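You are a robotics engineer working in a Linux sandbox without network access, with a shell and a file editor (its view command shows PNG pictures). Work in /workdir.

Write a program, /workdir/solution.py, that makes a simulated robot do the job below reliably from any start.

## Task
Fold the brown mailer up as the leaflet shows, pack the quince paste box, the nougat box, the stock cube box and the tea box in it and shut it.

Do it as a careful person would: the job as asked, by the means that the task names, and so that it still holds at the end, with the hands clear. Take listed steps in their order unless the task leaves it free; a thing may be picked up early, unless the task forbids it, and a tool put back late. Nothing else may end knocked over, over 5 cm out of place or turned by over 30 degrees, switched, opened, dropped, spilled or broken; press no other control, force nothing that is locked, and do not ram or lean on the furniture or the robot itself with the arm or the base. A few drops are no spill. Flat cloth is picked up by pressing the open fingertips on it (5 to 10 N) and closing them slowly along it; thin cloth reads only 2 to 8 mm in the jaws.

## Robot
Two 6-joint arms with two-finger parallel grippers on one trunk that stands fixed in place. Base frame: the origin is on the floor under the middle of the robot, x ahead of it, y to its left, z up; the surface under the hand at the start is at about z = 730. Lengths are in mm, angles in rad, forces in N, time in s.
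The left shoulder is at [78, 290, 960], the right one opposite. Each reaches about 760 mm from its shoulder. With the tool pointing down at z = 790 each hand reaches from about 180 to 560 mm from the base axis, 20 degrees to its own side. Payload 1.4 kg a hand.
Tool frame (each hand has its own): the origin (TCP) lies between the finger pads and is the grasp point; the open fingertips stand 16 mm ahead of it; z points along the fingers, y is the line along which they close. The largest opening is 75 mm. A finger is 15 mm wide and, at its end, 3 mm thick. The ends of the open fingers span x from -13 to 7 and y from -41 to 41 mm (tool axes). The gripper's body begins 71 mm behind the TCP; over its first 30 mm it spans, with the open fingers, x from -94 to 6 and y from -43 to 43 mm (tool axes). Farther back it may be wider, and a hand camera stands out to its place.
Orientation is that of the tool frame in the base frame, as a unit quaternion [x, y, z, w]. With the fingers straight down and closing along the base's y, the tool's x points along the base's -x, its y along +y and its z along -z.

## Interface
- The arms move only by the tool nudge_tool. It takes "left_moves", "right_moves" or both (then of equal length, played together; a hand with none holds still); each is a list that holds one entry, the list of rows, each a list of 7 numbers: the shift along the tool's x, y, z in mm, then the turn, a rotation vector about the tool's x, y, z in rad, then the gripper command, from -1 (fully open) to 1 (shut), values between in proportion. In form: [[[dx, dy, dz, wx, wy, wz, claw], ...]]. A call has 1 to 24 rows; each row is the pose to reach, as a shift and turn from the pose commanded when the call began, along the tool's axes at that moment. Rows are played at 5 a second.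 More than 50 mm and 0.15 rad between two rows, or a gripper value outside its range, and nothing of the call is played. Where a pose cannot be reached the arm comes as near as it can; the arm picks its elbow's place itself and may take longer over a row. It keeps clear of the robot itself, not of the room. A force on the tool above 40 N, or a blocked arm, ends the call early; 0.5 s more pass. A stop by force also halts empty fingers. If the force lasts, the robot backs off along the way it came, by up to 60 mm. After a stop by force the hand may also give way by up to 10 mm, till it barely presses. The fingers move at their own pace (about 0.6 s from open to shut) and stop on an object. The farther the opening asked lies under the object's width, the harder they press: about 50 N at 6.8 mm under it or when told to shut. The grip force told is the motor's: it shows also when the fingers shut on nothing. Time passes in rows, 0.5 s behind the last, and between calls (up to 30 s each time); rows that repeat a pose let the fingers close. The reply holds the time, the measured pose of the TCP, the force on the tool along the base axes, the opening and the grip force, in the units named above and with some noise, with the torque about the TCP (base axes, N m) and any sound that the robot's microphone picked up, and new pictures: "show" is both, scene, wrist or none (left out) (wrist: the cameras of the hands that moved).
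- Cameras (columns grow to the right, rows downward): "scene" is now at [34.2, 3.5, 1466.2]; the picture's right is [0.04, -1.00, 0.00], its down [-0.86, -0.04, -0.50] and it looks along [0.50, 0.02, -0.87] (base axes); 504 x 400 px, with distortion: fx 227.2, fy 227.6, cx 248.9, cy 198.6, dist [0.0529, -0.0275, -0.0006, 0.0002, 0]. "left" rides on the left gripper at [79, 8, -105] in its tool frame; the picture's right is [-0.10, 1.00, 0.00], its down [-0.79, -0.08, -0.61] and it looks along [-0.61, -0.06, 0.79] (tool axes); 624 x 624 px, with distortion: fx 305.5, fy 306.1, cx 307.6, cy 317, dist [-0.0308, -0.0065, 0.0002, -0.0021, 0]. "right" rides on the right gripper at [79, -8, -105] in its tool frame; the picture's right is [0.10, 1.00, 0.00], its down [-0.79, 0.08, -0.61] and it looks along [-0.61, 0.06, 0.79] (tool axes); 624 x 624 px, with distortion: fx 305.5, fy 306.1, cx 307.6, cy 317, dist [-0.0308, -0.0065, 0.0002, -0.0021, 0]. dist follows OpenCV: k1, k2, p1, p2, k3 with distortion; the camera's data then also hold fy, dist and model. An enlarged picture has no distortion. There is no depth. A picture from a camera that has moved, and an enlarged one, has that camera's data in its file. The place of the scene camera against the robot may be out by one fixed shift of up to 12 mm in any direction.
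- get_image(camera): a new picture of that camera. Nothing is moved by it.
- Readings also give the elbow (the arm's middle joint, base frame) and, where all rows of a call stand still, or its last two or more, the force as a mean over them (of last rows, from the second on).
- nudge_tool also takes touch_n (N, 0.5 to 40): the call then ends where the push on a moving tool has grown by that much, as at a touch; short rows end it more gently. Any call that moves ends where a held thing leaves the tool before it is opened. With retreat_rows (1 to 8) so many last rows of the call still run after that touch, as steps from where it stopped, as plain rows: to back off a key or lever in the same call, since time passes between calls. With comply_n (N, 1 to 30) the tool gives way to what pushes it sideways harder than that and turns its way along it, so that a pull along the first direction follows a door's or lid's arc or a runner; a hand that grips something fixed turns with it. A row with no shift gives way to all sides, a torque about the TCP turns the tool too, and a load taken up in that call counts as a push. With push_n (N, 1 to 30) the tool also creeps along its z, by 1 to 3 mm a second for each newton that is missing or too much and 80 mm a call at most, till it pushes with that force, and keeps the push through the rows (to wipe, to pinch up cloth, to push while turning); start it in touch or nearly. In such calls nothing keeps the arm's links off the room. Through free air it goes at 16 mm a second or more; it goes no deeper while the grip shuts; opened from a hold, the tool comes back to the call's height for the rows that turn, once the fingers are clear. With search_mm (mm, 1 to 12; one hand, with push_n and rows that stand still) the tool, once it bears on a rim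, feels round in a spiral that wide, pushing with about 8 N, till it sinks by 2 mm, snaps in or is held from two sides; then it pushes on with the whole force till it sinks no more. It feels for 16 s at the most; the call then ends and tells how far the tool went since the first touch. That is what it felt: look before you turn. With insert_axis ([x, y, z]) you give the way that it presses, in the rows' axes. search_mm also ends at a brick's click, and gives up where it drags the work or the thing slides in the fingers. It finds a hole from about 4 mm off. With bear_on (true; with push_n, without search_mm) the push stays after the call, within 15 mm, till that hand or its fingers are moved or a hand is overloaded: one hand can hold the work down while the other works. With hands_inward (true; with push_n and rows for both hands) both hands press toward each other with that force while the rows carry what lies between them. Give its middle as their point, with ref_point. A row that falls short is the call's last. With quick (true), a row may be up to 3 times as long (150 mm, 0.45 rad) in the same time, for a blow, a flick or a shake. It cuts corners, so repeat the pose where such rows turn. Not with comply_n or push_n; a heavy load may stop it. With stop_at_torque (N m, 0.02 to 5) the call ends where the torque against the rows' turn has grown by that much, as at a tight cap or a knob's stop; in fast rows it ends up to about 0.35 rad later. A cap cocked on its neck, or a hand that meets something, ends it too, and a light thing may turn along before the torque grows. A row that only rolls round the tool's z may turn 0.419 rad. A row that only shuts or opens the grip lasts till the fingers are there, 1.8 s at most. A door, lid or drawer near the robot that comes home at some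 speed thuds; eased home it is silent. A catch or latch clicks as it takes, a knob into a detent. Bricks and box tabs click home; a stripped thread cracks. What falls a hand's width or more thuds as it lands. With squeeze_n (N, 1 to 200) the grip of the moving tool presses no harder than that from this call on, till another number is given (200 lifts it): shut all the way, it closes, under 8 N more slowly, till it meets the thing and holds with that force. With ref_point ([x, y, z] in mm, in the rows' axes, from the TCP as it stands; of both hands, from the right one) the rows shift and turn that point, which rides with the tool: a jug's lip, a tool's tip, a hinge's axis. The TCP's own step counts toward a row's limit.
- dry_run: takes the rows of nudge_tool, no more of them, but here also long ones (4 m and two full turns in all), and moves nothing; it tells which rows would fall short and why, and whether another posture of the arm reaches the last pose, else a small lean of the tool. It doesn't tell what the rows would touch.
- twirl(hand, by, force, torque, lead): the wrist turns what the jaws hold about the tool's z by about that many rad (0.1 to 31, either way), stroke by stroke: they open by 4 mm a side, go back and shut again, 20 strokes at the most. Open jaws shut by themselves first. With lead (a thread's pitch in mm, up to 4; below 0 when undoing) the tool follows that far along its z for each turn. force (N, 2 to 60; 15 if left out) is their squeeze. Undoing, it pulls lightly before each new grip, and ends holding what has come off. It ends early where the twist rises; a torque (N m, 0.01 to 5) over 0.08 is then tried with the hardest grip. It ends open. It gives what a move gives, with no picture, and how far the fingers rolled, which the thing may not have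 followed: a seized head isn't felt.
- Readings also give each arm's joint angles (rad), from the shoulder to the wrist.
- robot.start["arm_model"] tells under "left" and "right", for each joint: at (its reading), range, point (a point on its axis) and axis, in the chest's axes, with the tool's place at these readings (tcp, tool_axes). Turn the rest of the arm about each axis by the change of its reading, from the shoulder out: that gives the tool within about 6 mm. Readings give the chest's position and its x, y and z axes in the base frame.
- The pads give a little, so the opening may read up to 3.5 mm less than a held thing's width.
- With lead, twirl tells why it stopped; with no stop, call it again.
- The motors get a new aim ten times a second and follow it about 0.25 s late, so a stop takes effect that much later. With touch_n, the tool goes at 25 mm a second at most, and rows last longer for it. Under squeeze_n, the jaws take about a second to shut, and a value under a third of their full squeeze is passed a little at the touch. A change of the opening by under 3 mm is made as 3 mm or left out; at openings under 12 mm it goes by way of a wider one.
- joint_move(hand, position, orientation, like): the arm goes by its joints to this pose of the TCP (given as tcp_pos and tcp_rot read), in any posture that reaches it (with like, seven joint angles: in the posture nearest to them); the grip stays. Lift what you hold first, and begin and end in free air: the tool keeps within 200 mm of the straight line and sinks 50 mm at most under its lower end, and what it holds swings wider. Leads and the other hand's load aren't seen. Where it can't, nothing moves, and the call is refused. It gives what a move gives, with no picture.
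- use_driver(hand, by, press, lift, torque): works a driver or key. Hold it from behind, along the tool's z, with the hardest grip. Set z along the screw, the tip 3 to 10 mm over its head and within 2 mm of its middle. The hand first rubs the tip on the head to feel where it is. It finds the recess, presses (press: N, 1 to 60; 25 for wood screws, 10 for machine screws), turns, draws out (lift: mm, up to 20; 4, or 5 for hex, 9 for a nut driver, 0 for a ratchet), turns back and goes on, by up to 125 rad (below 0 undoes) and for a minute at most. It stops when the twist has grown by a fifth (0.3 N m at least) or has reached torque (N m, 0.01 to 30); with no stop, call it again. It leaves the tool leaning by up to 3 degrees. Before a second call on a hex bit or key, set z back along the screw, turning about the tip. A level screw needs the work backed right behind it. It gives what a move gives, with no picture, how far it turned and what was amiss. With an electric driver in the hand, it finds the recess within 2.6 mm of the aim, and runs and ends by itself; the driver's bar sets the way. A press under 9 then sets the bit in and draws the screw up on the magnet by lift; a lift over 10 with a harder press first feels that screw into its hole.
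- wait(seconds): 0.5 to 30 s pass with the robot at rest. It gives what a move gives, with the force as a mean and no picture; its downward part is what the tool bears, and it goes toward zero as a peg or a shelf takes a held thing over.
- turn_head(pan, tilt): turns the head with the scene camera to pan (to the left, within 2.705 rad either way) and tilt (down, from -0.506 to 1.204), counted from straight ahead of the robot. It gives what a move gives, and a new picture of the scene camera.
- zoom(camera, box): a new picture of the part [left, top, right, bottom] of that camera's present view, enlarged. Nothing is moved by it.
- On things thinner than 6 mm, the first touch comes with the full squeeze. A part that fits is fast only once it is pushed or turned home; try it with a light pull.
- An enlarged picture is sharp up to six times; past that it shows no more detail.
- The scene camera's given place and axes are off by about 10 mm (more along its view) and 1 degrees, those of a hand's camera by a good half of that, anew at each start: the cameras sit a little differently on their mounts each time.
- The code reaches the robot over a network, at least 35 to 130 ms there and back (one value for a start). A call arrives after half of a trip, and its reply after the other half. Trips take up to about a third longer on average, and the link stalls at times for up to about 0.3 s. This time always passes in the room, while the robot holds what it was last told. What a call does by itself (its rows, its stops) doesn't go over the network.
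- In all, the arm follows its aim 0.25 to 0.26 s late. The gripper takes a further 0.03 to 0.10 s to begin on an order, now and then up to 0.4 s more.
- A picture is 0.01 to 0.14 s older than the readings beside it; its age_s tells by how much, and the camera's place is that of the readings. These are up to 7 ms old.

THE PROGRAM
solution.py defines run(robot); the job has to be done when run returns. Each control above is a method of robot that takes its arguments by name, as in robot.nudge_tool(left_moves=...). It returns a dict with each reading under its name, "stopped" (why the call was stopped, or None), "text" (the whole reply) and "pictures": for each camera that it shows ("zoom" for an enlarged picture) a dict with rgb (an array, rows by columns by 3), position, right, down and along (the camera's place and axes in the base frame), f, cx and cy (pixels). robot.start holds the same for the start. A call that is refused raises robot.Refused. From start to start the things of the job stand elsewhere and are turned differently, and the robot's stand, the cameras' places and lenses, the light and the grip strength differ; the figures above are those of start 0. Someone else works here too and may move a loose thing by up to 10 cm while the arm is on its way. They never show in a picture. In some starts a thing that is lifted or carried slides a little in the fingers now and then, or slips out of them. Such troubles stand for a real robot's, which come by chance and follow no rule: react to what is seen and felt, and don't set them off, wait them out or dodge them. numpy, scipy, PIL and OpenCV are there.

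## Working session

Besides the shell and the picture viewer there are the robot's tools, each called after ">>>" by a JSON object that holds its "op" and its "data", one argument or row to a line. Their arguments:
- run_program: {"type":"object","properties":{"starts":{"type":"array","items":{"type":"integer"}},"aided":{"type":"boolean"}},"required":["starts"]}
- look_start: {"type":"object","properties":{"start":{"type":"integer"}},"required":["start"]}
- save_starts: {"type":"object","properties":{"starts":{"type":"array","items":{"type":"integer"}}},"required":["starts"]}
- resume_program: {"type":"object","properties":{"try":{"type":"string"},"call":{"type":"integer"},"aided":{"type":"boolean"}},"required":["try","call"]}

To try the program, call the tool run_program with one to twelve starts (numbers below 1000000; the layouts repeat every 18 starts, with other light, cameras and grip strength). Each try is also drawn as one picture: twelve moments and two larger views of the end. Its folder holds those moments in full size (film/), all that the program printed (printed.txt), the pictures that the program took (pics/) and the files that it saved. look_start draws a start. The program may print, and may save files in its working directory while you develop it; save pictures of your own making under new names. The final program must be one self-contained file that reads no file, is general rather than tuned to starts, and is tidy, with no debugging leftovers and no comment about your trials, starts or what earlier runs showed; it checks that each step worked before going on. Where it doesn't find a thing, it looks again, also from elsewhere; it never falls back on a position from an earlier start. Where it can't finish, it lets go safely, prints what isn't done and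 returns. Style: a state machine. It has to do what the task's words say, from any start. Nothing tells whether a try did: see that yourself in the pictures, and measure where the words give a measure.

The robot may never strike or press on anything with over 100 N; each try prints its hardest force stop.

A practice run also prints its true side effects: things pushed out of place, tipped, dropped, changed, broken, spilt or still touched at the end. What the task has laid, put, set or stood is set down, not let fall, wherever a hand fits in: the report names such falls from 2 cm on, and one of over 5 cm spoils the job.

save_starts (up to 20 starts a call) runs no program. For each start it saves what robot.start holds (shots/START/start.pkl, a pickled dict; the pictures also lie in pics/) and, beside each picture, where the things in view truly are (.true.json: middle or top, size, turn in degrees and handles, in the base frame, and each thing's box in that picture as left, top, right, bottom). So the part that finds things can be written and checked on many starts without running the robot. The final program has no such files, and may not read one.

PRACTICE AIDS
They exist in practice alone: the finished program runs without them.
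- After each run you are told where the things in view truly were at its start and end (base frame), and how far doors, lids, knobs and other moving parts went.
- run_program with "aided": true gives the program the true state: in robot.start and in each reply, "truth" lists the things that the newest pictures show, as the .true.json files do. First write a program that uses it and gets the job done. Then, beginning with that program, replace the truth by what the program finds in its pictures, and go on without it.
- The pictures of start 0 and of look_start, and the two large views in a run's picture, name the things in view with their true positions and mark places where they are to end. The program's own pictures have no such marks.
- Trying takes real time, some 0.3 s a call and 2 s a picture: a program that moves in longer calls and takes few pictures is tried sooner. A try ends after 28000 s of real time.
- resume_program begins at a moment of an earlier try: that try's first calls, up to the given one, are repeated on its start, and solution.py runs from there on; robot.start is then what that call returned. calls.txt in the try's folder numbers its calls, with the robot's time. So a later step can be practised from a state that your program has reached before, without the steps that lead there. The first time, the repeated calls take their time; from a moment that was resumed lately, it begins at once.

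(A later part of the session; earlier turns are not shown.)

```bash
cd /workdir/dev; cat j_job.py k_run.py
```

```text
# ---------------------------------------------------------------- the job

PLACES = {"quince paste box": (-33, 4, 0), "tea box": (33, 4, 0),           # u, v and the height of the underside
          "stock cube box": (0, -8, 19), "nougat box": (0, -21, 19)}
CALIBRATION_POSES = ((-120, 60, 900, 0, 0, 0), (-30, 170, 850, 0, 0, 85), (-70, 190, 810, -90, 50, 0), (-160, 40, 820, -20, 45, 70),
                     (-60, -60, 830, -90, 15, -60), (-140, 0, 820, 0, 35, -50), (-30, 60, 840, -150, 25, 10), (-90, 20, 800, 0, 0, 20))
MIDDLE = pose(None, (*BLANK_MIDDLE, 0))


def turn_of(base):
    return math.degrees(wrap(yaw_of(base) + math.pi / 2))


class Job(Bench):
    """The states of the job; each does its step, checks it and gives the name of the next one."""

    def __init__(self, robot):
        super().__init__(robot)
        self.first = self.second = None             # the hands in the order in which they hold the front wall
        self.side = self.site = self.work_x = None  # the second hand's side, and where the mailer is worked on
        self.calibrated, self.locked = [], []

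    # ---- getting ready

    def survey(self):
        rig = self.rig
        rig.play(*[rig.track(hand).swing(park_pose(hand), 75).hold(2) for hand in SIDE])
        for _ in range(2):
            base, match = spot_blank(rig.look(TABLE_TOP))
            eye, self.base, share = settle_eye(rig.look(corners(base, {}), 40), base)
            if match > 0.6 and share > 0.6:
                break
        else:
            raise Trouble("the flat mailer is not found")
        rig.eye = eye
        self.table = Table(rig.look(TABLE_TOP))
        self.work_x = max(425, self.table.near + 105)
        self.side = 1 if turn_of(self.base) < 0 else -1
        self.first, self.second = ("left", "right")[::self.side]
        sites = [standing(x, 155 * self.side, -105 * self.side) for x in np.arange(self.work_x - 15, 365, -5)]
        self.site = next((site for site in sites if self.table.before_leaflet(corners(site, {})) > 30), sites[-1])
        return "calibrate"

    def calibrate(self):
        rig, hand = self.rig, next(hand for hand in SIDE if hand not in self.calibrated)
        side, views = SIDE[hand], []
        x, y = carry(self.base, MIDDLE[:3, 3])[:2]
        for dx, dy, z, azimuth, tilt, roll in CALIBRATION_POSES:
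            goal = pose(tilted(side * azimuth, tilt, side * roll), (max(min(x, 440) + dx, 310), y + side * dy, z))
            if self.reachable(hand, goal, opening=75):
                rig.play(self.reach(hand, goal, 75).hold(2), show="wrist")
                views.append(rig.hand_view(hand))
                views[-1].poses = panel_poses(self.base, {})
        self.park(hand)
        if self.locate() > 3:
            return "calibrate"
        count, scatter = calibrate(rig.arms[hand], views)
        if count < 4 or scatter > 1.5:
            rig.arms[hand].set_errors(np.zeros(22))
            raise Trouble(f"the {hand} hand's pictures do not agree with the mailer")
        rig.white[hand] = np.median([view.balance() for view in views], 0)
        self.calibrated.append(hand)
        return "calibrate" if len(self.calibrated) < 2 else "clear"

    def packing_grasp(self, name, hand, box):
        """The grasp by which a box that lies so can be taken up to be packed, or None."""
        grasps = [flat_pose(0, 0, turn, 0) @ box_grasp(name, 31, 13 if PLACES[name][2] else 15) for turn in (0, math.pi)]
        return next((G for G in grasps if self.reachable(hand, box @ G, shifted(box @ G, UP * 45), opening=75)), None)

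    def out_of_the_way(self, name, box):
        """Whether a box that lies so is clear of all the folding and can be packed from there."""
        balls, hand = box_balls(name, box), "left" if box[1, 3] > 0 else "right"
        swept = np.linspace(*[carry(T, MIDDLE[:3, 3]) for T in (self.base, self.site)], 8)
        return (np.abs(balls[:, 1]).min() > 395 and room_between(balls, np.c_[swept, np.full(8, 240)]) > 10
                and all(room_between(balls, box_balls(other, T)) > 30 for other, T in self.boxes.items() if other != name)
                and self.table.within(balls) > 25 and self.packing_grasp(name, hand, box) is not None)

    def plan_clearing(self, name, hand, box):
        """A grasp on the box and a place aside to put it."""
        others = [box_balls(other, T) for other, T in self.boxes.items() if other != name]
        places = [flat_pose(x, y * SIDE[hand], 0, box[2, 3]) for y in (435, 420, 465, 495) for x in range(320, 570, 15)]
        place = next((place for place in places if self.out_of_the_way(name, place)), None)
        for tilt in (0, 15, -15, 30, -30, 42, -42, 52) if place is not None else ():
            for turn in (0, math.pi):
                grasp = flat_pose(0, 0, turn, 0) @ box_grasp(name, tilt)
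                if self.reachable(hand, box @ grasp, shifted(box @ grasp, UP * 45), opening=75):
                    balls = self.rig.arms[hand].balls(self.rig.arms[hand].solve(box @ grasp)[0], BOXES[name][1] + 20)
                    for end in (place @ flat_pose(0, 0, turn, 0), place @ flat_pose(0, 0, turn + math.pi, 0)):
                        if (all(room_between(balls, other) > -3 for other in others)
                                and self.reachable(hand, end @ grasp, shifted(end @ grasp, UP * 45), opening=75)):
                            return grasp, end
        return None

    def clear(self):
        rig = self.rig
        for name in BOXES:
            self.find_box(name)
        astray = {name: "left" if box[1, 3] > 0 else "right" for name, box in self.boxes.items() if not self.out_of_the_way(name, box)}
        if not astray:
            return "place"
        name = next((name for name, hand in astray.items() if self.plan_clearing(name, hand, self.boxes[name])), None)
        if name is None:
            raise Trouble("no way is found to put the " + " or the ".join(astray) + " aside")
        hand, plan = astray[name], []

        def choose_grasp(box):
            plan[:] = self.plan_clearing(name, hand, box) or ()
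            if not plan:
                raise Trouble(f"no grasp is found on the {name}")
            return plan[0]

        self.pick(name, hand, choose_grasp)
        grasp, place = plan
        rig.play(self.reach(hand, shifted(place @ grasp, UP * 35), rig.arms[hand].opening), carrying=True)
        self.set_down(hand, place @ grasp)
        rig.play(rig.track(hand).hold(3, min(75, BOXES[name][1] + 24)).line(shifted(place @ grasp, UP * 45)))
        self.boxes[name] = place
        self.park(hand)
        return "clear"

    def plan_sliding(self):
        """The hand, the side and the slot by which the blank can be slid farthest toward its site, and its poses on the way."""
        turn = wrap(yaw_of(self.site) - yaw_of(self.base))
        goal = self.site @ MIDDLE @ flat_pose(0, 0, np.clip(turn, -0.12, 0.12), 0)      # the fingertip has play in the slot
        distance, angle = gap(self.base @ MIDDLE, goal)
        way = [blend(self.base @ MIDDLE, goal, share) @ inv(MIDDLE) for share in np.linspace(0, 1, 3 + int(max(distance, 120 * angle) / 24))]
        for i, base in list(enumerate(way))[1:]:
            while self.table.before_leaflet(corners(base, {})) < 22:
                way[i] = base = shifted(base, (-5, 0, 0))
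        best = (0,)
        for hand, side, v, lean, flip in itertools.product(SIDE, (1, -1), (29.5, -29.5), (1, -1), (1, -1)):
            arm, keys = self.rig.arms[hand], [Frame(base, side).pose(slot_key(v, lean, flip)) for base in way]
            if self.reachable(hand, shifted(keys[0], UP * 50), keys[0], opening=14):
                q, steps = arm.solve(keys[0])[0], 0
                for key in keys[1:]:
                    raised = arm.solve(shifted(key, UP * 50), q)[1]
                    q, miss = arm.solve(key, q)
                    if max(miss, raised) > 1 or body_room(arm.balls(q, 14)) < 25:
                        break
                    steps += 1
                best = max(best, (steps, v, lean, hand, side, flip))
        if not best[0]:
            raise Trouble("no way is found to slide the flat mailer")
        steps, v, lean, hand, side, flip = best
        return hand, side, (v, lean, flip), way[:steps + 1]

    def place(self):
        self.locate()
        distance, angle = gap(self.base, self.site)
        if distance < 18 and angle < 0.07:
            return "lift"
        hand, side, slot, way = self.plan_sliding()
        self.rig.play(self.reach(hand, slot_key(*slot, w=50), 14, self.frame(hand, side)))
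        if not self.undisturbed():
            return "place"
        track = self.track(hand, side).line(slot_key(*slot, w=9), step=12).hold(2).line(slot_key(*slot), step=3).press(-3 * UP, 2)
        track.line(slot_key(*slot, du=-6), slot_key(*slot, du=6), slot_key(*slot), step=3).hold(2)
        keys, track.frame = [Frame(base, side).pose(slot_key(*slot)) for base in way], Frame()
        for A, B in zip(keys, keys[1:]):
            track.line(B, step=6, turn=0.05, force=1.5 * unit(B[:3, 3] - A[:3, 3] + 1e-6) - 3 * UP)
        self.rig.play(track.hold(2).press(SLACK, 2).line(shifted(keys[-1], UP * 50), step=15))
        self.base = way[-1]
        self.park(hand)
        return "place"

    # ---- back wall and front wall

    def lift(self):
        """One hand pins the back wall; the other pushes the front edge toward it till the base rises, and so creases it."""
        rig, hand = self.rig, self.first
        track = self.approach(self.second, back_pin(70), 0, self.side)
        rig.play(track.line(back_pin(11), step=15).hold(1).line(back_pin(2.6), step=3).press((0, -5, -16)).hold(1))
        if self.angles.get("base", 0) > 12:
            return "walls"

        def arc(tilt, r=165):
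            return front_edge(56.5 - r * cosd(tilt), r * sind(tilt))

        track = self.approach(hand, front_edge(-123, 50), 50, self.side)
        track.line(front_edge(-119, 6), step=12).line(front_edge(-119, 0), step=3).hold(1).line(front_edge(-104, 0), step=3).hold(1)
        track.line(front_edge(-109, 0), force=(0, 4, -1)).press((0, 10, -1), 2).hold(1)
        for tilt in np.arange(2.5, 71, 2.5):
            track.line(arc(tilt), force=base_load(tilt, 10, min(2, tilt / 7.5)))
        track.hold(2).line(arc(55), force=base_load(55, 5, 0), step=10).line(arc(40, 170), force=SLACK, step=10)
        rig.play(track.line(arc(40, 240)))
        self.angles["base"] = 20
        self.locate("base")
        if self.angles["base"] < 12:
            raise Trouble("the base has not risen")
        return "walls"

    def walls(self):
        """Rolls the base over the back wall to crease that, lays it down again and creases the front wall."""
        rig, hand, pin, side = self.rig, self.first, self.second, self.side
        start = self.angles["base"] + 1
        track = self.reach(hand, front_grip(start + 2, 0, 75, start + 2), 36, self.frame(hand, side))
        rig.play(track.hold(1).line(front_grip(start, 0, 24, start), step=12).hold(1).hold(4, 0))
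        self.check_pinch(hand, "front wall")

        def roll(tilts, load):
            track = self.track(hand, side)
            for tilt in tilts:
                track.line(front_grip(tilt, 0, 24, tilt), step=12, force=front_load(tilt, base_load(tilt, *load(tilt))))
            return track.hold(1)

        def creasing(tilt):
            return min(10, tilt / 9, 21 - tilt / 10), 2.7

        rig.play(roll(np.linspace(start + 4, 92, 8), creasing), self.track(pin, side).press((0, -3, -9), 10))
        self.angles["base"] = 92
        rig.play(self.track(pin, side).press(SLACK).line(back_pin(13), shifted(back_pin(33), (0, 140, 0))))
        self.park(pin)
        rig.play(roll((102, 115, 128, 138), creasing).press(front_load(138, (0, -4, -13))).hold(1))
        track = roll(range(130, 79, -10), lambda tilt: ((tilt - 80) / 7.5, (tilt - 80) / 30))
        for tilt in range(70, -1, -10):
            moment = min(300, (80 - tilt) * 13)
            track.line(front_grip(80, 0, 24, tilt), step=12, force=front_load(80, -(2 + moment / 113 / max(cosd(tilt), 0.5)) * UP, moment))
        track.hold(1)
        for angle, moment in ((100, 300), (112, 300), (120, 300), (90, 130)):
            track.line(front_grip(angle, 0), force=front_load(angle, -6 * UP, moment)).hold(2)
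        rig.play(track)
        self.check_pinch(hand, "front wall")
        self.hold, self.angles = Hold(hand, side, 0, 24), {"front": 90, "back": 65}
        self.locate("back", "lid")
        if self.angles["back"] < 52:
            raise Trouble("the back wall does not stay up")
        return "prop"

    def prop(self):
        """Bends a back ear backward as a leg, so that the mailer stands while the hands change over."""
        rig, hand, side = self.rig, self.second, self.side
        turned = [standing(self.base[0, 3], 130 * side, -60 * side), standing(self.work_x + 15, 110 * side, -35 * side)]
        self.bring(*turned)
        rig.play(self.holding(60, 10).hold(1))
        self.angles["front"] = 62
        self.locate("back", "lid")
        start = prop_pose(0, -20)
        track = self.approach(hand, shifted(start, (35, 0, 45)), 0).line(start, step=15)
        for angle in np.linspace(0, -140, 11):
            track.line(prop_pose(angle), force=-min(1.8, -angle / 11) * wing_push(angle))
        track.hold(2)
        for angle in (-120, -100, -80, -60, -45):
            track.line(prop_pose(angle), force=-max(0, (-angle - 65) / 35) * wing_push(angle))
        rig.play(track.line(shifted(prop_pose(-45), (35, 0, 45))))
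        self.angles.update({hand + " back ear": -70, "back": 69})
        self.park(hand)
        self.let_go(62)
        self.angles["base"] = -3
        self.locate("base", "back", "lid")
        return "ears"

    # ---- ears and side walls

    def side_hand(self):
        """The hand whose side of the mailer is to be folded next."""
        return self.second if self.locked else self.first

    def fold_ear(self, hand, end):
        name, wall = (hand + " back ear", self.angles["back"]) if end > 0 else (hand + " front ear", 89)
        first, last = self.angles.get(name, 0), 155 if end > 0 else 150
        start = ear_pose(end, wall, first, 24)
        track = self.approach(hand, shifted(start, (55, 0, 55)), 0).line(start, step=15)
        for angle in np.linspace(first, last, int((last - first) / 15) + 1):
            track.line(ear_pose(end, wall, angle), force=min(1.8, (angle - first) / 11) * ear_push(end, wall, angle))
        track.hold(2)
        for angle in (135, 115, 95, 75, 60):
            track.line(ear_pose(end, wall, angle), force=max(0, (angle - 85) / 40) * ear_push(end, wall, angle))
        self.rig.play(track.line(shifted(ear_pose(end, wall, 60), (55, 0, 55))))
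        self.angles[name] = 80

    def ears(self):
        hand = self.side_hand()
        self.take_hold(OTHER[hand])
        self.bring(standing(self.work_x, 0, -8 * self.side * len(self.locked)))
        self.angles["back"] = 88 if self.locked else 80
        self.rig.play(self.holding(89, 11, 120).hold(1))
        self.locate("back", "lid")
        for end in (1, -1):
            self.fold_ear(hand, end)
        self.locate("back", "lid")
        return "raise_side"

    def raise_side(self):
        """The holding hand lifts the mailer so that a finger gets under the side wall, which then raises it."""
        rig, hand = self.rig, self.side_hand()
        angle, lift = (87, 22) if self.locked else (82, 36)
        under = shifted(side_pose(0, 0), UP * 12)
        track = self.reach(hand, shifted(under, (55, 0, 30)), 0, self.frame(hand)).line(shifted(under, (50, 0, 0)), step=15)
        rig.play(track, self.holding(angle + 3, lift=lift))
        rig.play(self.track(hand).line(under, step=12).hold(1))
        rig.play(self.track(hand).line(side_pose(20, 26), step=8), self.holding(angle).press(front_load(angle, -13 * UP, 80)).hold(1))
        track = self.track(hand)
        for outer in range(25, 91, 5):
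            track.line(side_pose(outer, outer + min(14, outer - 19)), force=1.9 * side_push(outer + 20))
        rig.play(track.hold(1))
        rig.play(self.holding(88 if self.locked else 86, 13, 200).hold(1))
        self.angles.update({hand + " outer": 89, hand + " top": 7, hand + " inner": 6, hand + " front ear": 90, hand + " back ear": 90})
        self.locate("back", "lid")
        return "roll_side"

    def roll_side(self):
        """Rolls the inner wall over the ears and squeezes the double wall till its two tabs click."""
        rig, hand = self.rig, self.side_hand()
        clicks, track = rig.clicks, self.track(hand)
        for inner, opening in ((120, 0), (135, 10), (150, 30), (165, 45), (180, 45)):
            track.line(side_pose(90, inner, opening), opening=opening, step=6, force=5 * side_push(inner))
        track.hold(2)
        for opening, w, down in ((42, 52, 8), (40, 44, 6), (36, 34, 4), (31, 24, 3), (22, 18, 2), (14, 15, 2), (10, 13, 2), (7, 13, 2)):
            track.line(side_fork(opening, w), opening=opening, force=-down * UP, step=4).hold(2 if opening > 20 else 4)
        rig.play(track)
        for opening in (7, 5, 3):
            if rig.clicks - clicks < 2:
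                track = self.track(hand).press(SLACK, 1).hold(3, 15).line(side_fork(15, 32), step=8).line(side_fork(8, 32), opening=opening)
                rig.play(track.hold(4).line(side_fork(8, 14), step=3, force=-10 * UP).hold(2))
        if rig.clicks - clicks < 2:
            raise Trouble(f"the {hand} side wall has not clicked")
        rig.play(self.track(hand).press(SLACK).hold(3, 40).line(side_fork(40, 100)))
        self.angles.update({hand + " outer": 90, hand + " top": 81, hand + " inner": 98, "back": 88})
        self.locked.append(hand)
        self.park(hand)
        if len(self.locked) == 2:
            self.bring(self.packing_site("left"))
        self.let_go(87)
        self.locate("back", "lid")
        return "ears" if len(self.locked) < 2 else "pack"

    # ---- packing

    def packing_site(self, hand):
        """Where the mailer stands for this hand to lay a box lengthwise: turned so that the wrist passes the lid."""
        return standing(self.work_x, 0, 27 * SIDE[hand])

    def push_back(self, hand, tool):
        """With the front finger, pushes the box just laid in back against the back wall."""
        def finger(v, roll):
            R = rot(U * math.radians(roll)) @ (inv(self.base) @ tool)[:3, :3]
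            return touching(R, (0, -np.sign(R[1, 1]) * 27.5, 16), (0, v, 31))

        track = self.track(hand, 1).line(finger(-35, 13), step=5)
        for v in range(-30, 7, 6):
            track.line(finger(v, np.interp(v, (-35, 0), (13, 25))))
        self.rig.play(track.hold(2).line(finger(-2, 25), step=5).line(shifted(finger(-2, 25), (0, -20, 70)), step=12))

    def pack(self):
        rig, name = self.rig, next((name for name in PLACES if name not in self.packed), None)
        if name is None:
            return "wings"
        self.find_box(name)
        hand, (u, v, w) = "left" if self.boxes[name][1, 3] > 0 else "right", PLACES[name]
        self.locate("lid")
        distance, angle = gap(self.base, self.packing_site(hand))
        if (w and angle > 0.12) or distance > 30:
            self.take_hold(hand)
            self.bring(self.packing_site(hand))
            self.let_go(89)
            self.locate("lid")

        def choose_grasp(box):
            grasp = self.packing_grasp(name, hand, box)
            if grasp is None:
                raise Trouble(f"no grasp is found on the {name}")
            return grasp

        grasp = self.pick(name, hand, choose_grasp)
        tail = (-SIDE[hand] * U if w else slope(0))
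        place = flat_pose(u, v, 0 if w else math.pi / 2, HALF + w + BOXES[name][2] / 2)
        place = max((place @ flat_pose(0, 0, turn, 0) for turn in (0, math.pi)), key=lambda T: -(T @ grasp)[:3, 2] @ tail)
        for _ in range(3):
            rig.play(self.reach(hand, shifted(self.base @ place @ grasp, UP * (72 - w)), rig.arms[hand].opening).hold(2), show="wrist", carrying=True)
            grasp = self.grasp_seen(name, hand, grasp)
            if self.undisturbed():
                break
        tool = self.base @ place @ grasp
        rig.play(rig.track(hand).line(shifted(tool, UP * (72 - w)), step=8), carrying=True)
        self.set_down(hand, tool)
        rig.play(rig.track(hand).hold(3, BOXES[name][1] + 5))
        if name == "stock cube box":
            self.push_back(hand, tool)
            place = shifted(place, (0, 36, 0))
        else:
            rig.play(rig.track(hand).line(shifted(tool, UP * (75 - w)), step=12))
        self.packed[name] = place
        self.park(hand)
        self.locate("lid")
        if box_shown(rig.look(corners(self.base, self.angles)), name, self.base @ place) < 0.5:
            raise Trouble(f"the {name} does not lie in its place")
        return "pack"

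    # ---- shutting

    def wings(self):
        rig, hand = self.rig, next((hand for hand in SIDE if not self.angles.get(hand + " wing")), None)
        if hand is None:
            return "tuck"
        self.take_hold(OTHER[hand])
        site = standing(self.work_x - 12, 0, 0)
        if gap(self.base, site)[0] > 12 or gap(self.base, site)[1] > 0.06:
            self.bring(site)
        rig.play(self.holding(89, 10, 250).hold(1))
        self.locate("lid")
        start = wing_pose(0, 0, off=20)
        track = self.approach(hand, shifted(start, (55, 0, 25)), 0).line(start, step=15)
        for angle in (0, 12, 24, 36, 48, 60, 72, 84, 96, 108, 120, 130):
            opening, push = np.interp(angle, (12, 60, 100, 130), (0, 55, 52, 40)), min(3.3, angle / 6)
            track.line(wing_pose(angle, opening, give=2 * push * cosd(angle)), opening=opening, force=push * wing_push(angle), step=8)
        track.hold(1)
        for angle, opening, push in ((142, 30, 2), (152, 22, 1), (160, 15, 0)):
            track.line(wing_pose(angle, opening, 38, 1.5), opening=opening, force=push * wing_push(110), step=5).hold(1)
        track.hold(2).line(wing_pose(130, 45, 38), opening=45, step=8).line(wing_pose(90, 56), opening=56, step=10)
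        rig.play(track.line(shifted(wing_pose(90, 56), (60, 0, 25))))
        self.angles[hand + " wing"] = 87
        self.park(hand)
        self.let_go(89)
        self.locate("lid")
        if self.still_shows(hand + " wing", 0, 30, 55):
            self.angles[hand + " wing"] = 0
            raise Trouble(f"the {hand} wing is not folded")
        return "wings"

    def tuck(self):
        rig, hand = self.rig, "right"
        rig.play(self.approach(hand, tuck_pinch(0, 75), 40).line(tuck_pinch(0), step=12).hold(1).hold(4, 0))
        self.check_pinch(hand, "tuck flap")
        track = self.track(hand).press(tuck_load(0, 0, 4), 2)
        for tuck in range(8, 89, 8):
            track.line(tuck_pinch(tuck), force=tuck_load(tuck, min(220, tuck * 20), 4, min(2.2, tuck / 10)))
        track.hold(2)
        for tuck in (76, 65, 54, 44):
            track.line(tuck_pinch(tuck), force=tuck_load(tuck, (tuck - 44) * 5, (tuck - 44) / 11))
        rig.play(track.hold(3, 40).line(tuck_pinch(44, 75)))
        self.angles["tuck"] = 43
        return "crease"

    def crease(self):
        """Presses the tuck flat on the lid and, holding both, creases the lid."""
        rig, hand = self.rig, "right"
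        start, opening, _ = corner_press(0, 43, 44, 8, 8)
        track = self.approach(hand, shifted(start, UP * 20), opening).line(start, step=10)
        steps = [(1, 45, 44, 8), (6, 50, 44, 8), (11, 56, 44, 8), (14, 62, 44, 8), (16, 68, 44, 8), (17, 74, 43, 7), (17, 80, 42, 6),
                 (17, 86, 41, 4), (16, 92, 40), (15, 98, 39), (14, 104, 38), (13, 110, 37), (11, 118, 37)]
        for step in steps + [(8, tuck, 37) for tuck in (126, 134, 142, 150)]:
            T, opening, load = corner_press(*step)
            track.line(T, opening=opening, step=5, force=load)
        track.hold(2).line(lid_pinch(12, 14), opening=14, step=3, force=-3 * UP).hold(1)
        rig.play(track.line(lid_pinch(12, 7), opening=7, step=3).hold(2, 5))
        if not 5 < rig.width(hand) < 9:
            raise Trouble("the tuck is not folded on the lid")
        track = self.track(hand)
        for lid in (18, 26, 34, 42, 50, 57, 62):
            down = min(5, 236 / (76 * sind(lid)))
            track.line(lid_pinch(lid, 7), force=(0, 0, -down, 236 - down * 76 * sind(lid), 0, 0), step=8)
        track.hold(2)
        for lid in (54, 46, 38, 32):
            track.line(lid_pinch(lid, 7), force=(30 - lid) / 10 * UP, step=8)
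        rig.play(track)
        self.angles.update(lid=32, tuck=172)
        return "shut"

    def shut(self):
        """Guides the tuck in behind the front wall and holds the lid down till it has settled."""
        rig, hand = self.rig, "right"
        track = self.track(hand)
        steps = [(33, 150, 34), (33, 135, 36), (33, 120, 39)] + [(lid, 112) for lid in (33, 38, 43, 48, 53, 58, 61, 64, 67, 70)]
        for step in steps:
            T, opening, load = corner_cradle(*step)
            track.line(T, opening=opening, force=load, step=5)
        track.hold(1)
        for lid, pitch, down in ((72, 65, 4), (74, 80, 4), (78, 95, 5), (83, 100, 6), (90, 100, 8)):
            track.line(lid_press(lid, pitch), opening=55, step=4, force=-down * UP).hold(2)
        rig.play(track)
        rig.robot.wait(seconds=30)
        rig.play(self.track(hand).press(SLACK).line(shifted(lid_press(90, 100), UP * 15), step=4).line(shifted(lid_press(90, 100), UP * 110)))
        self.angles.update(lid=91, tuck=100)
        self.park(hand)
        return "done"


STATES = ("survey", "calibrate", "clear", "place", "lift", "walls", "prop", "ears", "raise_side", "roll_side", "pack",
          "wings", "tuck", "crease", "shut")


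def work(job, state):
    visits = 0
    while state != "done" and visits < 60:
        visits += 1
        try:
            state = getattr(job, state)()
        except Trouble as trouble:
            print(f"Not done: {state}: {trouble}")
            return


def run(robot):
    work(Job(robot), "survey")
```

```bash
cd /workdir/dev; cat a_math.py b_arm.py c_rig.py
```

```text
import itertools
import math
import re
from collections import namedtuple

import cv2
import numpy as np
from scipy.ndimage import map_coordinates
from scipy.optimize import least_squares
from scipy.spatial.transform import Rotation

TABLE = 730.0
UP = np.array([0.0, 0.0, 1.0])
DOWN = np.diag([-1.0, 1.0, -1.0])
SIDE = {"left": 1, "right": -1}
OTHER = {"left": "right", "right": "left"}


# ---------------------------------------------------------------- geometry

def unit(v):
    v = np.asarray(v, float)
    return v / np.linalg.norm(v)


def rot(v):
    """Rotation matrix of a rotation vector."""
    return cv2.Rodrigues(np.array(v, float))[0]


def log(R):
    """Rotation vector of a rotation matrix."""
    w = np.array([R[2, 1] - R[1, 2], R[0, 2] - R[2, 0], R[1, 0] - R[0, 1]]) / 2
    s, c = math.sqrt(w @ w), (R[0, 0] + R[1, 1] + R[2, 2] - 1) / 2
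    if c < -0.9:
        return Rotation.from_matrix(R).as_rotvec()
    return w if s < 1e-9 else w * (math.atan2(s, c) / s)


def pose(R=None, p=(0, 0, 0)):
    T = np.eye(4)
    if R is not None:
        T[:3, :3] = R
    T[:3, 3] = p
    return T


def inv(T):
    return pose(T[:3, :3].T, -T[:3, :3].T @ T[:3, 3])


def carry(T, P):
    return np.asarray(P, float) @ T[:3, :3].T + T[:3, 3]


def twist(x):
    return pose(rot(x[3:]), x[:3])


def hinge(point, axis, angle):
    R = rot(axis * angle)
    return pose(R, point - R @ point)


def shifted(T, d):
    return pose(T[:3, :3], T[:3, 3] + d)


def blend(A, B, t):
    return pose(rot(log(B[:3, :3] @ A[:3, :3].T) * t) @ A[:3, :3], A[:3, 3] * (1 - t) + B[:3, 3] * t)


def gap(A, B):
    """Distance and angle between two poses."""
    return np.linalg.norm(A[:3, 3] - B[:3, 3]), np.linalg.norm(log(A[:3, :3].T @ B[:3, :3]))


def axes(z, x=None, y=None):
    """Orientation with this z axis and, as nearly as possible, this x or y axis."""
    z = unit(z)
    if x is None:
        x = np.cross(y, z)
    x = unit(x - z * np.dot(x, z))
    return np.c_[x, np.cross(z, x), z]


def flat_pose(x, y, yaw, z):
    return pose(rot([0, 0, yaw]), (x, y, z))


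def yaw_of(T):
    return math.atan2(T[1, 0], T[0, 0])


def wrap(a):
    return (a + math.pi) % (2 * math.pi) - math.pi


def cosd(a):
    return math.cos(math.radians(a))


def sind(a):
    return math.sin(math.radians(a))


# ---------------------------------------------------------------- one arm

JOINTS = [0, 1, 3, 4, 5, 6]
REST = np.array([0, 0, np.pi / 2, 0, np.pi / 2, 0])
LINK_MASS = np.array([0.15, 1.47, 0.98, 0.46, 0.35, 0.75])
LINK_CENTRE = np.array([[10, 0, 21], [20, 0, 173], [150, 0, 359], [325, 0, 411], [350, 0, 365], [430, 0, 361.0]])
FLEX = np.radians([0, 0.08, 0, 0.52, 0.9, 0])       # give of each joint under gravity, per N m
STIFFNESS = np.array([80, 80, 80, 10, 10, 10.0])    # of the motors, in N m per rad
FRICTION = np.radians([0.18, 0.55, 0.42, 0.32, 0.42, 0.3])   # how far each joint trails its aim
TRIM = np.array([0.02, 0.02, 0.02, 0.06, 0.06, 0.04])        # the most that is added to it for a shortfall


def read_pose(reply, hand):
    return pose(Rotation.from_quat(reply[hand + "_tcp_rot"]).as_matrix(), reply[hand + "_tcp_pos"])


def camera_pose(picture):
    return pose(np.c_[unit(picture["right"]), unit(picture["down"]), unit(picture["along"])], picture["position"])


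class Arm:
    """Kinematics of an arm as its motors read it, and as it truly is once calibrated."""

    def __init__(self, hand, start):
        self.hand, self.side = hand, SIDE[hand]
        model = start["arm_model"][hand]
        chest = pose(np.array(start["chest axes"]).T.round(), np.round(start["chest position"]))
        at = np.array(model["at"])[JOINTS]
        self.low, self.high = np.array(model["range"])[JOINTS].T
        self.points = carry(chest, np.array(model["point"])[JOINTS])
        self.axes = np.array([unit(a) for a in np.array(model["axis"])[JOINTS]])
        self.tip = chest @ pose(axes(model["tool_axes"][2], x=np.array(model["tool_axes"][0])), model["tcp"])
        links = self.links(2 * REST - at)
        self.points = np.array([carry(L, p) for L, p in zip(links, self.points)])
        self.axes = np.array([(L[:3, :3] @ a).round() for L, a in zip(links, self.axes)])
        self.tip = links[-1] @ self.tip
        self.tip[:3, :3] = self.tip[:3, :3].round()
        self.root = pose(None, self.points[0])
        self.mount = inv(self.nominal(at)) @ camera_pose(start["pictures"][hand])
        self.set_errors(np.zeros(22))
        self.q = at                                 # the joints as wanted
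        self.aim = read_pose(start, hand)           # the pose last commanded
        self.lead = np.zeros(6)                     # the way each joint last went, -1 to 1
        self.force = np.zeros(6)                    # the force and moment that the fingertips are to exert
        self.trim = np.zeros(6)                     # what is added to the joints' aims for a lasting shortfall
        self.sent = at                              # the joints last aimed at, friction aside
        self.opening = float(np.clip(start[hand + "_gripper_width"], 0, 75))
        self.cargo = np.zeros((0, 4))               # balls for a carried box, in the tool's axes

    def set_errors(self, x):
        self.errors = np.array(x)
        self.base = self.root @ twist(x[0:6]) @ inv(self.root)
        self.offset = np.r_[0, x[6:10], 0]
        self.flange = twist(x[10:16])
        self.lens = self.mount @ twist(x[16:22])

    def links(self, q):
        T, out = np.eye(4), []
        for point, axis, angle in zip(self.points, self.axes, q - REST):
            T = T @ hinge(point, axis, angle)
            out.append(T)
        return out

    def nominal(self, q):
        return self.links(q)[-1] @ self.tip

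    def sag(self, q):
        L = np.array(self.links(q))
        R, t = L[:, :3, :3], L[:, :3, 3]
        centre = np.einsum("nij,nj->ni", R, LINK_CENTRE + self.points[0]) + t
        point, axis = np.einsum("nij,nj->ni", R, self.points) + t, np.einsum("nij,nj->ni", R, self.axes)
        weight = LINK_MASS * 9.81e-3
        lever = np.cumsum((centre * weight[:, None])[::-1], 0)[::-1] - point * np.cumsum(weight[::-1])[::-1, None]
        return FLEX * (axis[:, 1] * lever[:, 0] - axis[:, 0] * lever[:, 1])

    def tool(self, q=None):
        q = self.q if q is None else q
        return self.base @ self.nominal(q + self.offset + self.sag(q)) @ self.flange

    def jacobian(self, L, at):
        axis = np.einsum("nij,nj->ni", L[:, :3, :3], self.axes)
        point = np.einsum("nij,nj->ni", L[:, :3, :3], self.points) + L[:, :3, 3]
        return np.cross(axis, at - point).T, axis.T

    def strain(self, q, force):
        """How far the joints have to be aimed past q for the fingertips to exert this force (N) and moment (N mm)."""
        if not force.any():
            return np.zeros(6)
        L = np.array(self.links(q))
        return np.vstack(self.jacobian(L, carry(L[-1] @ self.tip, (0, 0, 16)))).T @ force / 1000 / STIFFNESS

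    def descend(self, goal, q, steps=40):
        """Joints that bring the nominal chain to the goal, and the miss in mm."""
        scale = np.array([1, 1, 1, 200, 200, 200.0])
        for _ in range(steps):
            L = np.array(self.links(q))
            T = L[-1] @ self.tip
            miss = np.r_[goal[:3, 3] - T[:3, 3], log(goal[:3, :3] @ T[:3, :3].T)] * scale
            if np.abs(miss).max() < 0.02:
                break
            J = np.vstack(self.jacobian(L, T[:3, 3])) * scale[:, None]
            step = np.linalg.solve(J.T @ J + 20 * np.eye(6), J.T @ miss)
            q = np.clip(q + step * min(1, 0.4 / np.abs(step).max()), self.low + 0.03, self.high - 0.03)
        return q, np.linalg.norm(miss)

    def solve(self, T, q=None):
        """Joint readings at which the tool truly has the pose T, and the miss in mm."""
        goal = inv(self.base) @ T @ inv(self.flange)
        if q is None:
            wrist = carry(goal, (-44, 0, -166)) - self.points[0]
            turn = -self.side * math.atan2(wrist[1], wrist[0])
            q = np.array([turn, 0.6, 1.5, 0.6, 1.57, 0])
            q[5] = min(np.linspace(-1.8, 1.8, 5), key=lambda r: gap(self.nominal(np.r_[q[:5], r]), goal)[1])
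        else:
            q = q + self.offset
        bent, miss = self.descend(goal, q)
        q = bent - self.offset - self.sag(bent - self.offset)
        return q, miss + 200 * np.abs(q - np.clip(q, self.low + 0.02, self.high - 0.02)).sum()

    def balls(self, q, opening):
        """Balls (x, y, z, radius) that stand for the hand, its camera, the wrist and the forearm."""
        L = [self.base @ T for T in self.links(q + self.offset)]
        tool, w = L[5] @ self.tip @ self.flange, opening / 2
        finger = [(0, 1, 12, 5), (-6, 3, 0, 10), (-14, 6, -18, 14), (-10, 12, -45, 17), (-45, 12, -45, 17), (-78, 13, -56, 16)]
        hand = [(x, s * (y + w), z, r) for x, y, z, r in finger for s in (1, -1)]
        hand += [(x, y, -76, 20) for x in (-10, -44, -78) for y in (-29, 0, 29)]
        hand += [(-44, 0, z, 33) for z in (-105, -135, -170)] + [(x, 0, -105, 8) for x in (5, 25, 45, 62)]
        hand = np.r_[hand, [(79, 8 * self.side, -105, 18)], self.cargo]
        elbow, wrist, knuckle = carry(L[2], self.points[2]), carry(L[2], self.points[3]), self.points[4]
        rest = [(*carry(L[3], knuckle + UP * h), 38) for h in (0, 28)] + [(*wrist, 48)]
        rest += [(*carry(L[3], knuckle + (-40, 0, -10)), 38)] + [(*(wrist + (elbow - wrist) * t), 48) for t in (0.25, 0.5, 0.75)]
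        return np.r_[np.c_[carry(tool, hand[:, :3]), hand[:, 3]], rest]

    def read_joints(self, reply):
        """The joints in a reply, refined by the more finely given poses of the tool and its camera."""
        q = np.array(reply[self.hand + "_joint angles"])[JOINTS]
        T = self.nominal(q)
        T[:3, 3] = reply[self.hand + "_tcp_pos"]
        picture = reply.get("pictures", {}).get(self.hand)
        if picture:
            T[:3, :3] = camera_pose(picture)[:3, :3] @ self.mount[:3, :3].T
        return self.descend(T, q, 3)[0]


# ---------------------------------------------------------------- both arms

class Trouble(Exception):
    """A step did not go as planned."""


def body_room(balls):
    """Clearance of the balls from the plate that carries the arms."""
    outside = np.c_[balls[:, 0] - 160, np.abs(balls[:, 2] - 842) - 12].clip(0)
    return (np.linalg.norm(outside, axis=1) - balls[:, 3]).min()


def room_between(a, b):
    return (np.linalg.norm(a[:, None, :3] - b[None, :, :3], axis=2) - a[:, None, 3] - b[None, :, 3]).min()


def wrench(force):
    """A force, with or without a moment, as six numbers."""
    return np.r_[force, np.zeros(6 - len(force))]


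def row_of(start, aim, opening):
    step = inv(start) @ aim
    return [*step[:3, 3].tolist(), *log(step[:3, :3]).tolist(), 1 - opening / 37.5]


class Frame:
    """Axes in which tool poses and forces are given; with side -1 they are mirrored from right to left."""

    def __init__(self, origin=np.eye(4), side=1):
        self.origin, self.side = origin @ np.diag([side, 1, 1, 1.0]), side

    def pose(self, T):
        return self.origin @ T @ np.diag([1, self.side, 1, 1.0])

    def load(self, force):
        R, force = self.origin[:3, :3], wrench(force)
        return np.r_[R @ force[:3], self.side * R @ force[3:]]


class Track:
    """A motion of one hand under construction: rows of joint readings, finger opening and fingertip force."""

    def __init__(self, arm, frame=Frame()):
        self.arm, self.frame, self.rows = arm, frame, []
        self.q, self.opening, self.force = arm.q, arm.opening, arm.force

    def add(self, q, opening=None, force=None):
        self.q = q
        self.opening = self.opening if opening is None else opening
        self.force = self.force if force is None else force
        self.rows.append((self.q, self.opening, self.force))
        return self

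    def hold(self, rows=1, opening=None):
        for _ in range(rows):
            self.add(self.q, opening)
        return self

    def press(self, force, rows=3):
        """Changes the force evenly, staying in place."""
        for f in np.linspace(self.force, self.frame.load(force), rows + 1)[1:]:
            self.add(self.q, force=f)
        return self

    def line(self, *poses, step=30.0, turn=0.11, opening=None, force=None):
        """Straight lines through the poses; the opening and the force change evenly along the first one."""
        for B in map(self.frame.pose, poses):
            A, first = self.arm.tool(self.q), np.r_[self.opening, self.force]
            last = np.r_[self.opening if opening is None else opening, self.force if force is None else self.frame.load(force)]
            distance, angle = gap(A, B)
            n = max(1, math.ceil(max(distance / step, angle / turn) - 1e-3))
            for i in range(1, n + 1):
                q, miss = self.arm.solve(blend(A, B, i / n), self.q)
                if miss > 3:
                    raise Trouble(f"the {self.arm.hand} hand cannot reach {B[:3, 3].round()}")
                now = first + (last - first) * i / n
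                self.add(q, now[0], now[1:])
        return self

    def swing(self, goal, opening=None):
        """A move joint by joint to a pose or to joint readings."""
        if np.shape(goal) == (4, 4):
            T = self.frame.pose(goal)
            goal, miss = self.arm.solve(T)
            if miss > 3:
                raise Trouble(f"the {self.arm.hand} hand cannot reach {T[:3, 3].round()}")
        first = self.q
        tools = [self.arm.nominal(first + (goal - first) * t) for t in np.linspace(0, 1, 9)]
        pace = max(max(d / 38, a / 0.115) for d, a in (gap(A, B) for A, B in zip(tools, tools[1:])))
        n = max(1, math.ceil(8 * max(pace, np.abs(goal - first).max() / 8 / 0.2)))
        for i in range(1, n + 1):
            self.add(first + (goal - first) * i / n, opening)
        return self


class Rig:
    """Sends tracks to the robot, making up for joint friction, and takes pictures."""

    def __init__(self, robot):
        self.robot, self.reply, self.clicks = robot, robot.start, 0
        self.arms = {hand: Arm(hand, robot.start) for hand in SIDE}
        self.scene = {k: v for k, v in robot.start["pictures"]["scene"].items() if k != "rgb"}
        self.size = robot.start["pictures"]["scene"]["rgb"].shape[1::-1]
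        self.eye, self.white = camera_pose(self.scene), {}      # the table's tint in each hand's camera

    def track(self, hand, frame=Frame()):
        return Track(self.arms[hand], frame)

    def play(self, *tracks, show=None, carrying=False, **options):
        """Plays the tracks together; raises Trouble where a call is stopped or falls short.

        Card that gives way between the fingers stops a call like a dropped thing, and a crease that snaps stops it like
        a blow; then the rows go on."""
        tracks = [t for t in tracks if t.rows]
        sent = {hand: arm.aim for hand, arm in self.arms.items()}
        rows, patience = self.aims(tracks), 8
        while rows:
            part = self.in_steps(sent, rows)
            moves = {hand + "_moves": [[row_of(sent[hand], *row[hand]) for row, _ in part]] for hand in rows[0]}
            rows = rows[part[-1][1]:]
            self.reply = self.robot.nudge_tool(**moves, **options, show=show if show and not rows else "none")
            sent.update({hand: aim for hand, (aim, _) in part[-1][0].items()})
            stopped, text = self.reply["stopped"], self.reply["text"]
            self.clicks += sum(line.count("click") for line in text.split("\n") if line.startswith("heard"))
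            if not stopped and "out of reach" not in text:
                continue
            row = re.search(r"row (\d+)", stopped or "")
            patience -= 9 if carrying or not row else 1 if "held thing" in stopped else 4 if "force" in stopped else 9
            if patience < 0:
                for hand in SIDE if stopped else moves:
                    self.take_over(self.arms[hand.split("_")[0]])
                raise Trouble("a move was cut short: " + (stopped or "a pose was out of reach"))
            sent = {hand: read_pose(self.reply, hand) for hand in SIDE}
            played = [row for row, _ in part]
            nearest = np.argmin([max(gap(sent[hand], aim)[0] for hand, (aim, _) in row.items()) for row in played[:int(row.group(1))]])
            first = min(int(row.group(1)), len(played) - 1) if "held thing" in stopped else nearest
            still = {hand: (arm.aim, arm.opening) for hand, arm in self.arms.items()}
            rows = [{**still, **row} for row in played[first:] + rows]
        return self.reply

    @staticmethod
    def in_steps(sent, rows):
        """The first rows cut into steps that a row may take, each with the number of rows done by it."""
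        part, before = [], sent
        for done, row in enumerate(rows):
            n = math.ceil(max(max(d / 48, a / 0.143, 1) for d, a in (gap(before[hand], row[hand][0]) for hand in row)))
            part += [({hand: (blend(before[hand], aim, j / n), w) for hand, (aim, w) in row.items()}, done + (j == n))
                     for j in range(1, n + 1)]
            before = {hand: aim for hand, (aim, _) in row.items()}
        return part[:24]

    @staticmethod
    def aims(tracks):
        """Row by row, the pose and opening to command for each hand."""
        rows = []
        for i in range(max((len(t.rows) for t in tracks), default=0)):
            for track in tracks:
                arm = track.arm
                arm.q, arm.opening, arm.force = track.rows[min(i, len(track.rows) - 1)]
                q = arm.q + arm.strain(arm.q, arm.force) + arm.trim
                arm.lead = np.clip(arm.lead + (q - arm.sent) / (0.5 * FRICTION), -1, 1)
                arm.sent, arm.aim = q, arm.nominal(q + FRICTION * arm.lead)
            rows.append({t.arm.hand: (t.arm.aim, t.arm.opening) for t in tracks})
        return rows

    def take_over(self, arm):
        """Goes on from where the arm reads to be."""
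        arm.q, arm.aim = arm.read_joints(self.reply), read_pose(self.reply, arm.hand)
        arm.sent, arm.lead, arm.force, arm.trim = arm.q, np.zeros(6), np.zeros(6), np.zeros(6)

    def correct(self, hand, gain=0.7):
        """From the next row on, aims the joints past their goals by a share of what they last fell short."""
        arm = self.arms[hand]
        arm.trim = np.clip(arm.trim + gain * (arm.q - arm.read_joints(self.reply)), -TRIM, TRIM)

    def where(self, hand):
        """The true pose of the tool by the last readings."""
        arm = self.arms[hand]
        return arm.tool(arm.read_joints(self.reply))

    def width(self, hand):
        return self.reply[hand + "_gripper_width"]

    def lag(self, hand):
        """How far the tool is from where it is wanted."""
        return self.where(hand)[:3, 3] - self.arms[hand].tool()[:3, 3]

    def look(self, points, margin=20.0):
        """An enlarged scene picture that holds these points."""
        corners = np.concatenate([np.reshape(points, (-1, 3)) + d for d in np.r_[np.eye(3), -np.eye(3)] * margin])
        xy = project(self.scene, self.eye, corners)
        size = np.array(self.size, float)
        half = size / 2 * np.clip((np.ptp(xy, axis=0) / size).max(), 1 / 6, 1)
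        middle = np.clip((xy.min(0) + xy.max(0)) / 2, half, size - half)
        box = np.r_[middle - half, middle + half].round().astype(int).tolist()
        balls = np.concatenate([arm.balls(arm.q, arm.opening) for arm in self.arms.values()])
        return View(self.robot.zoom(camera="scene", box=box)["pictures"]["zoom"], self.eye, balls)

    def hand_view(self, hand):
        """The picture of that hand's camera in the last reply."""
        arm = self.arms[hand]
        view = View(self.reply["pictures"][hand], self.where(hand) @ arm.lens, white=self.white.get(hand))
        view.joints = arm.read_joints(self.reply)
        return view
```

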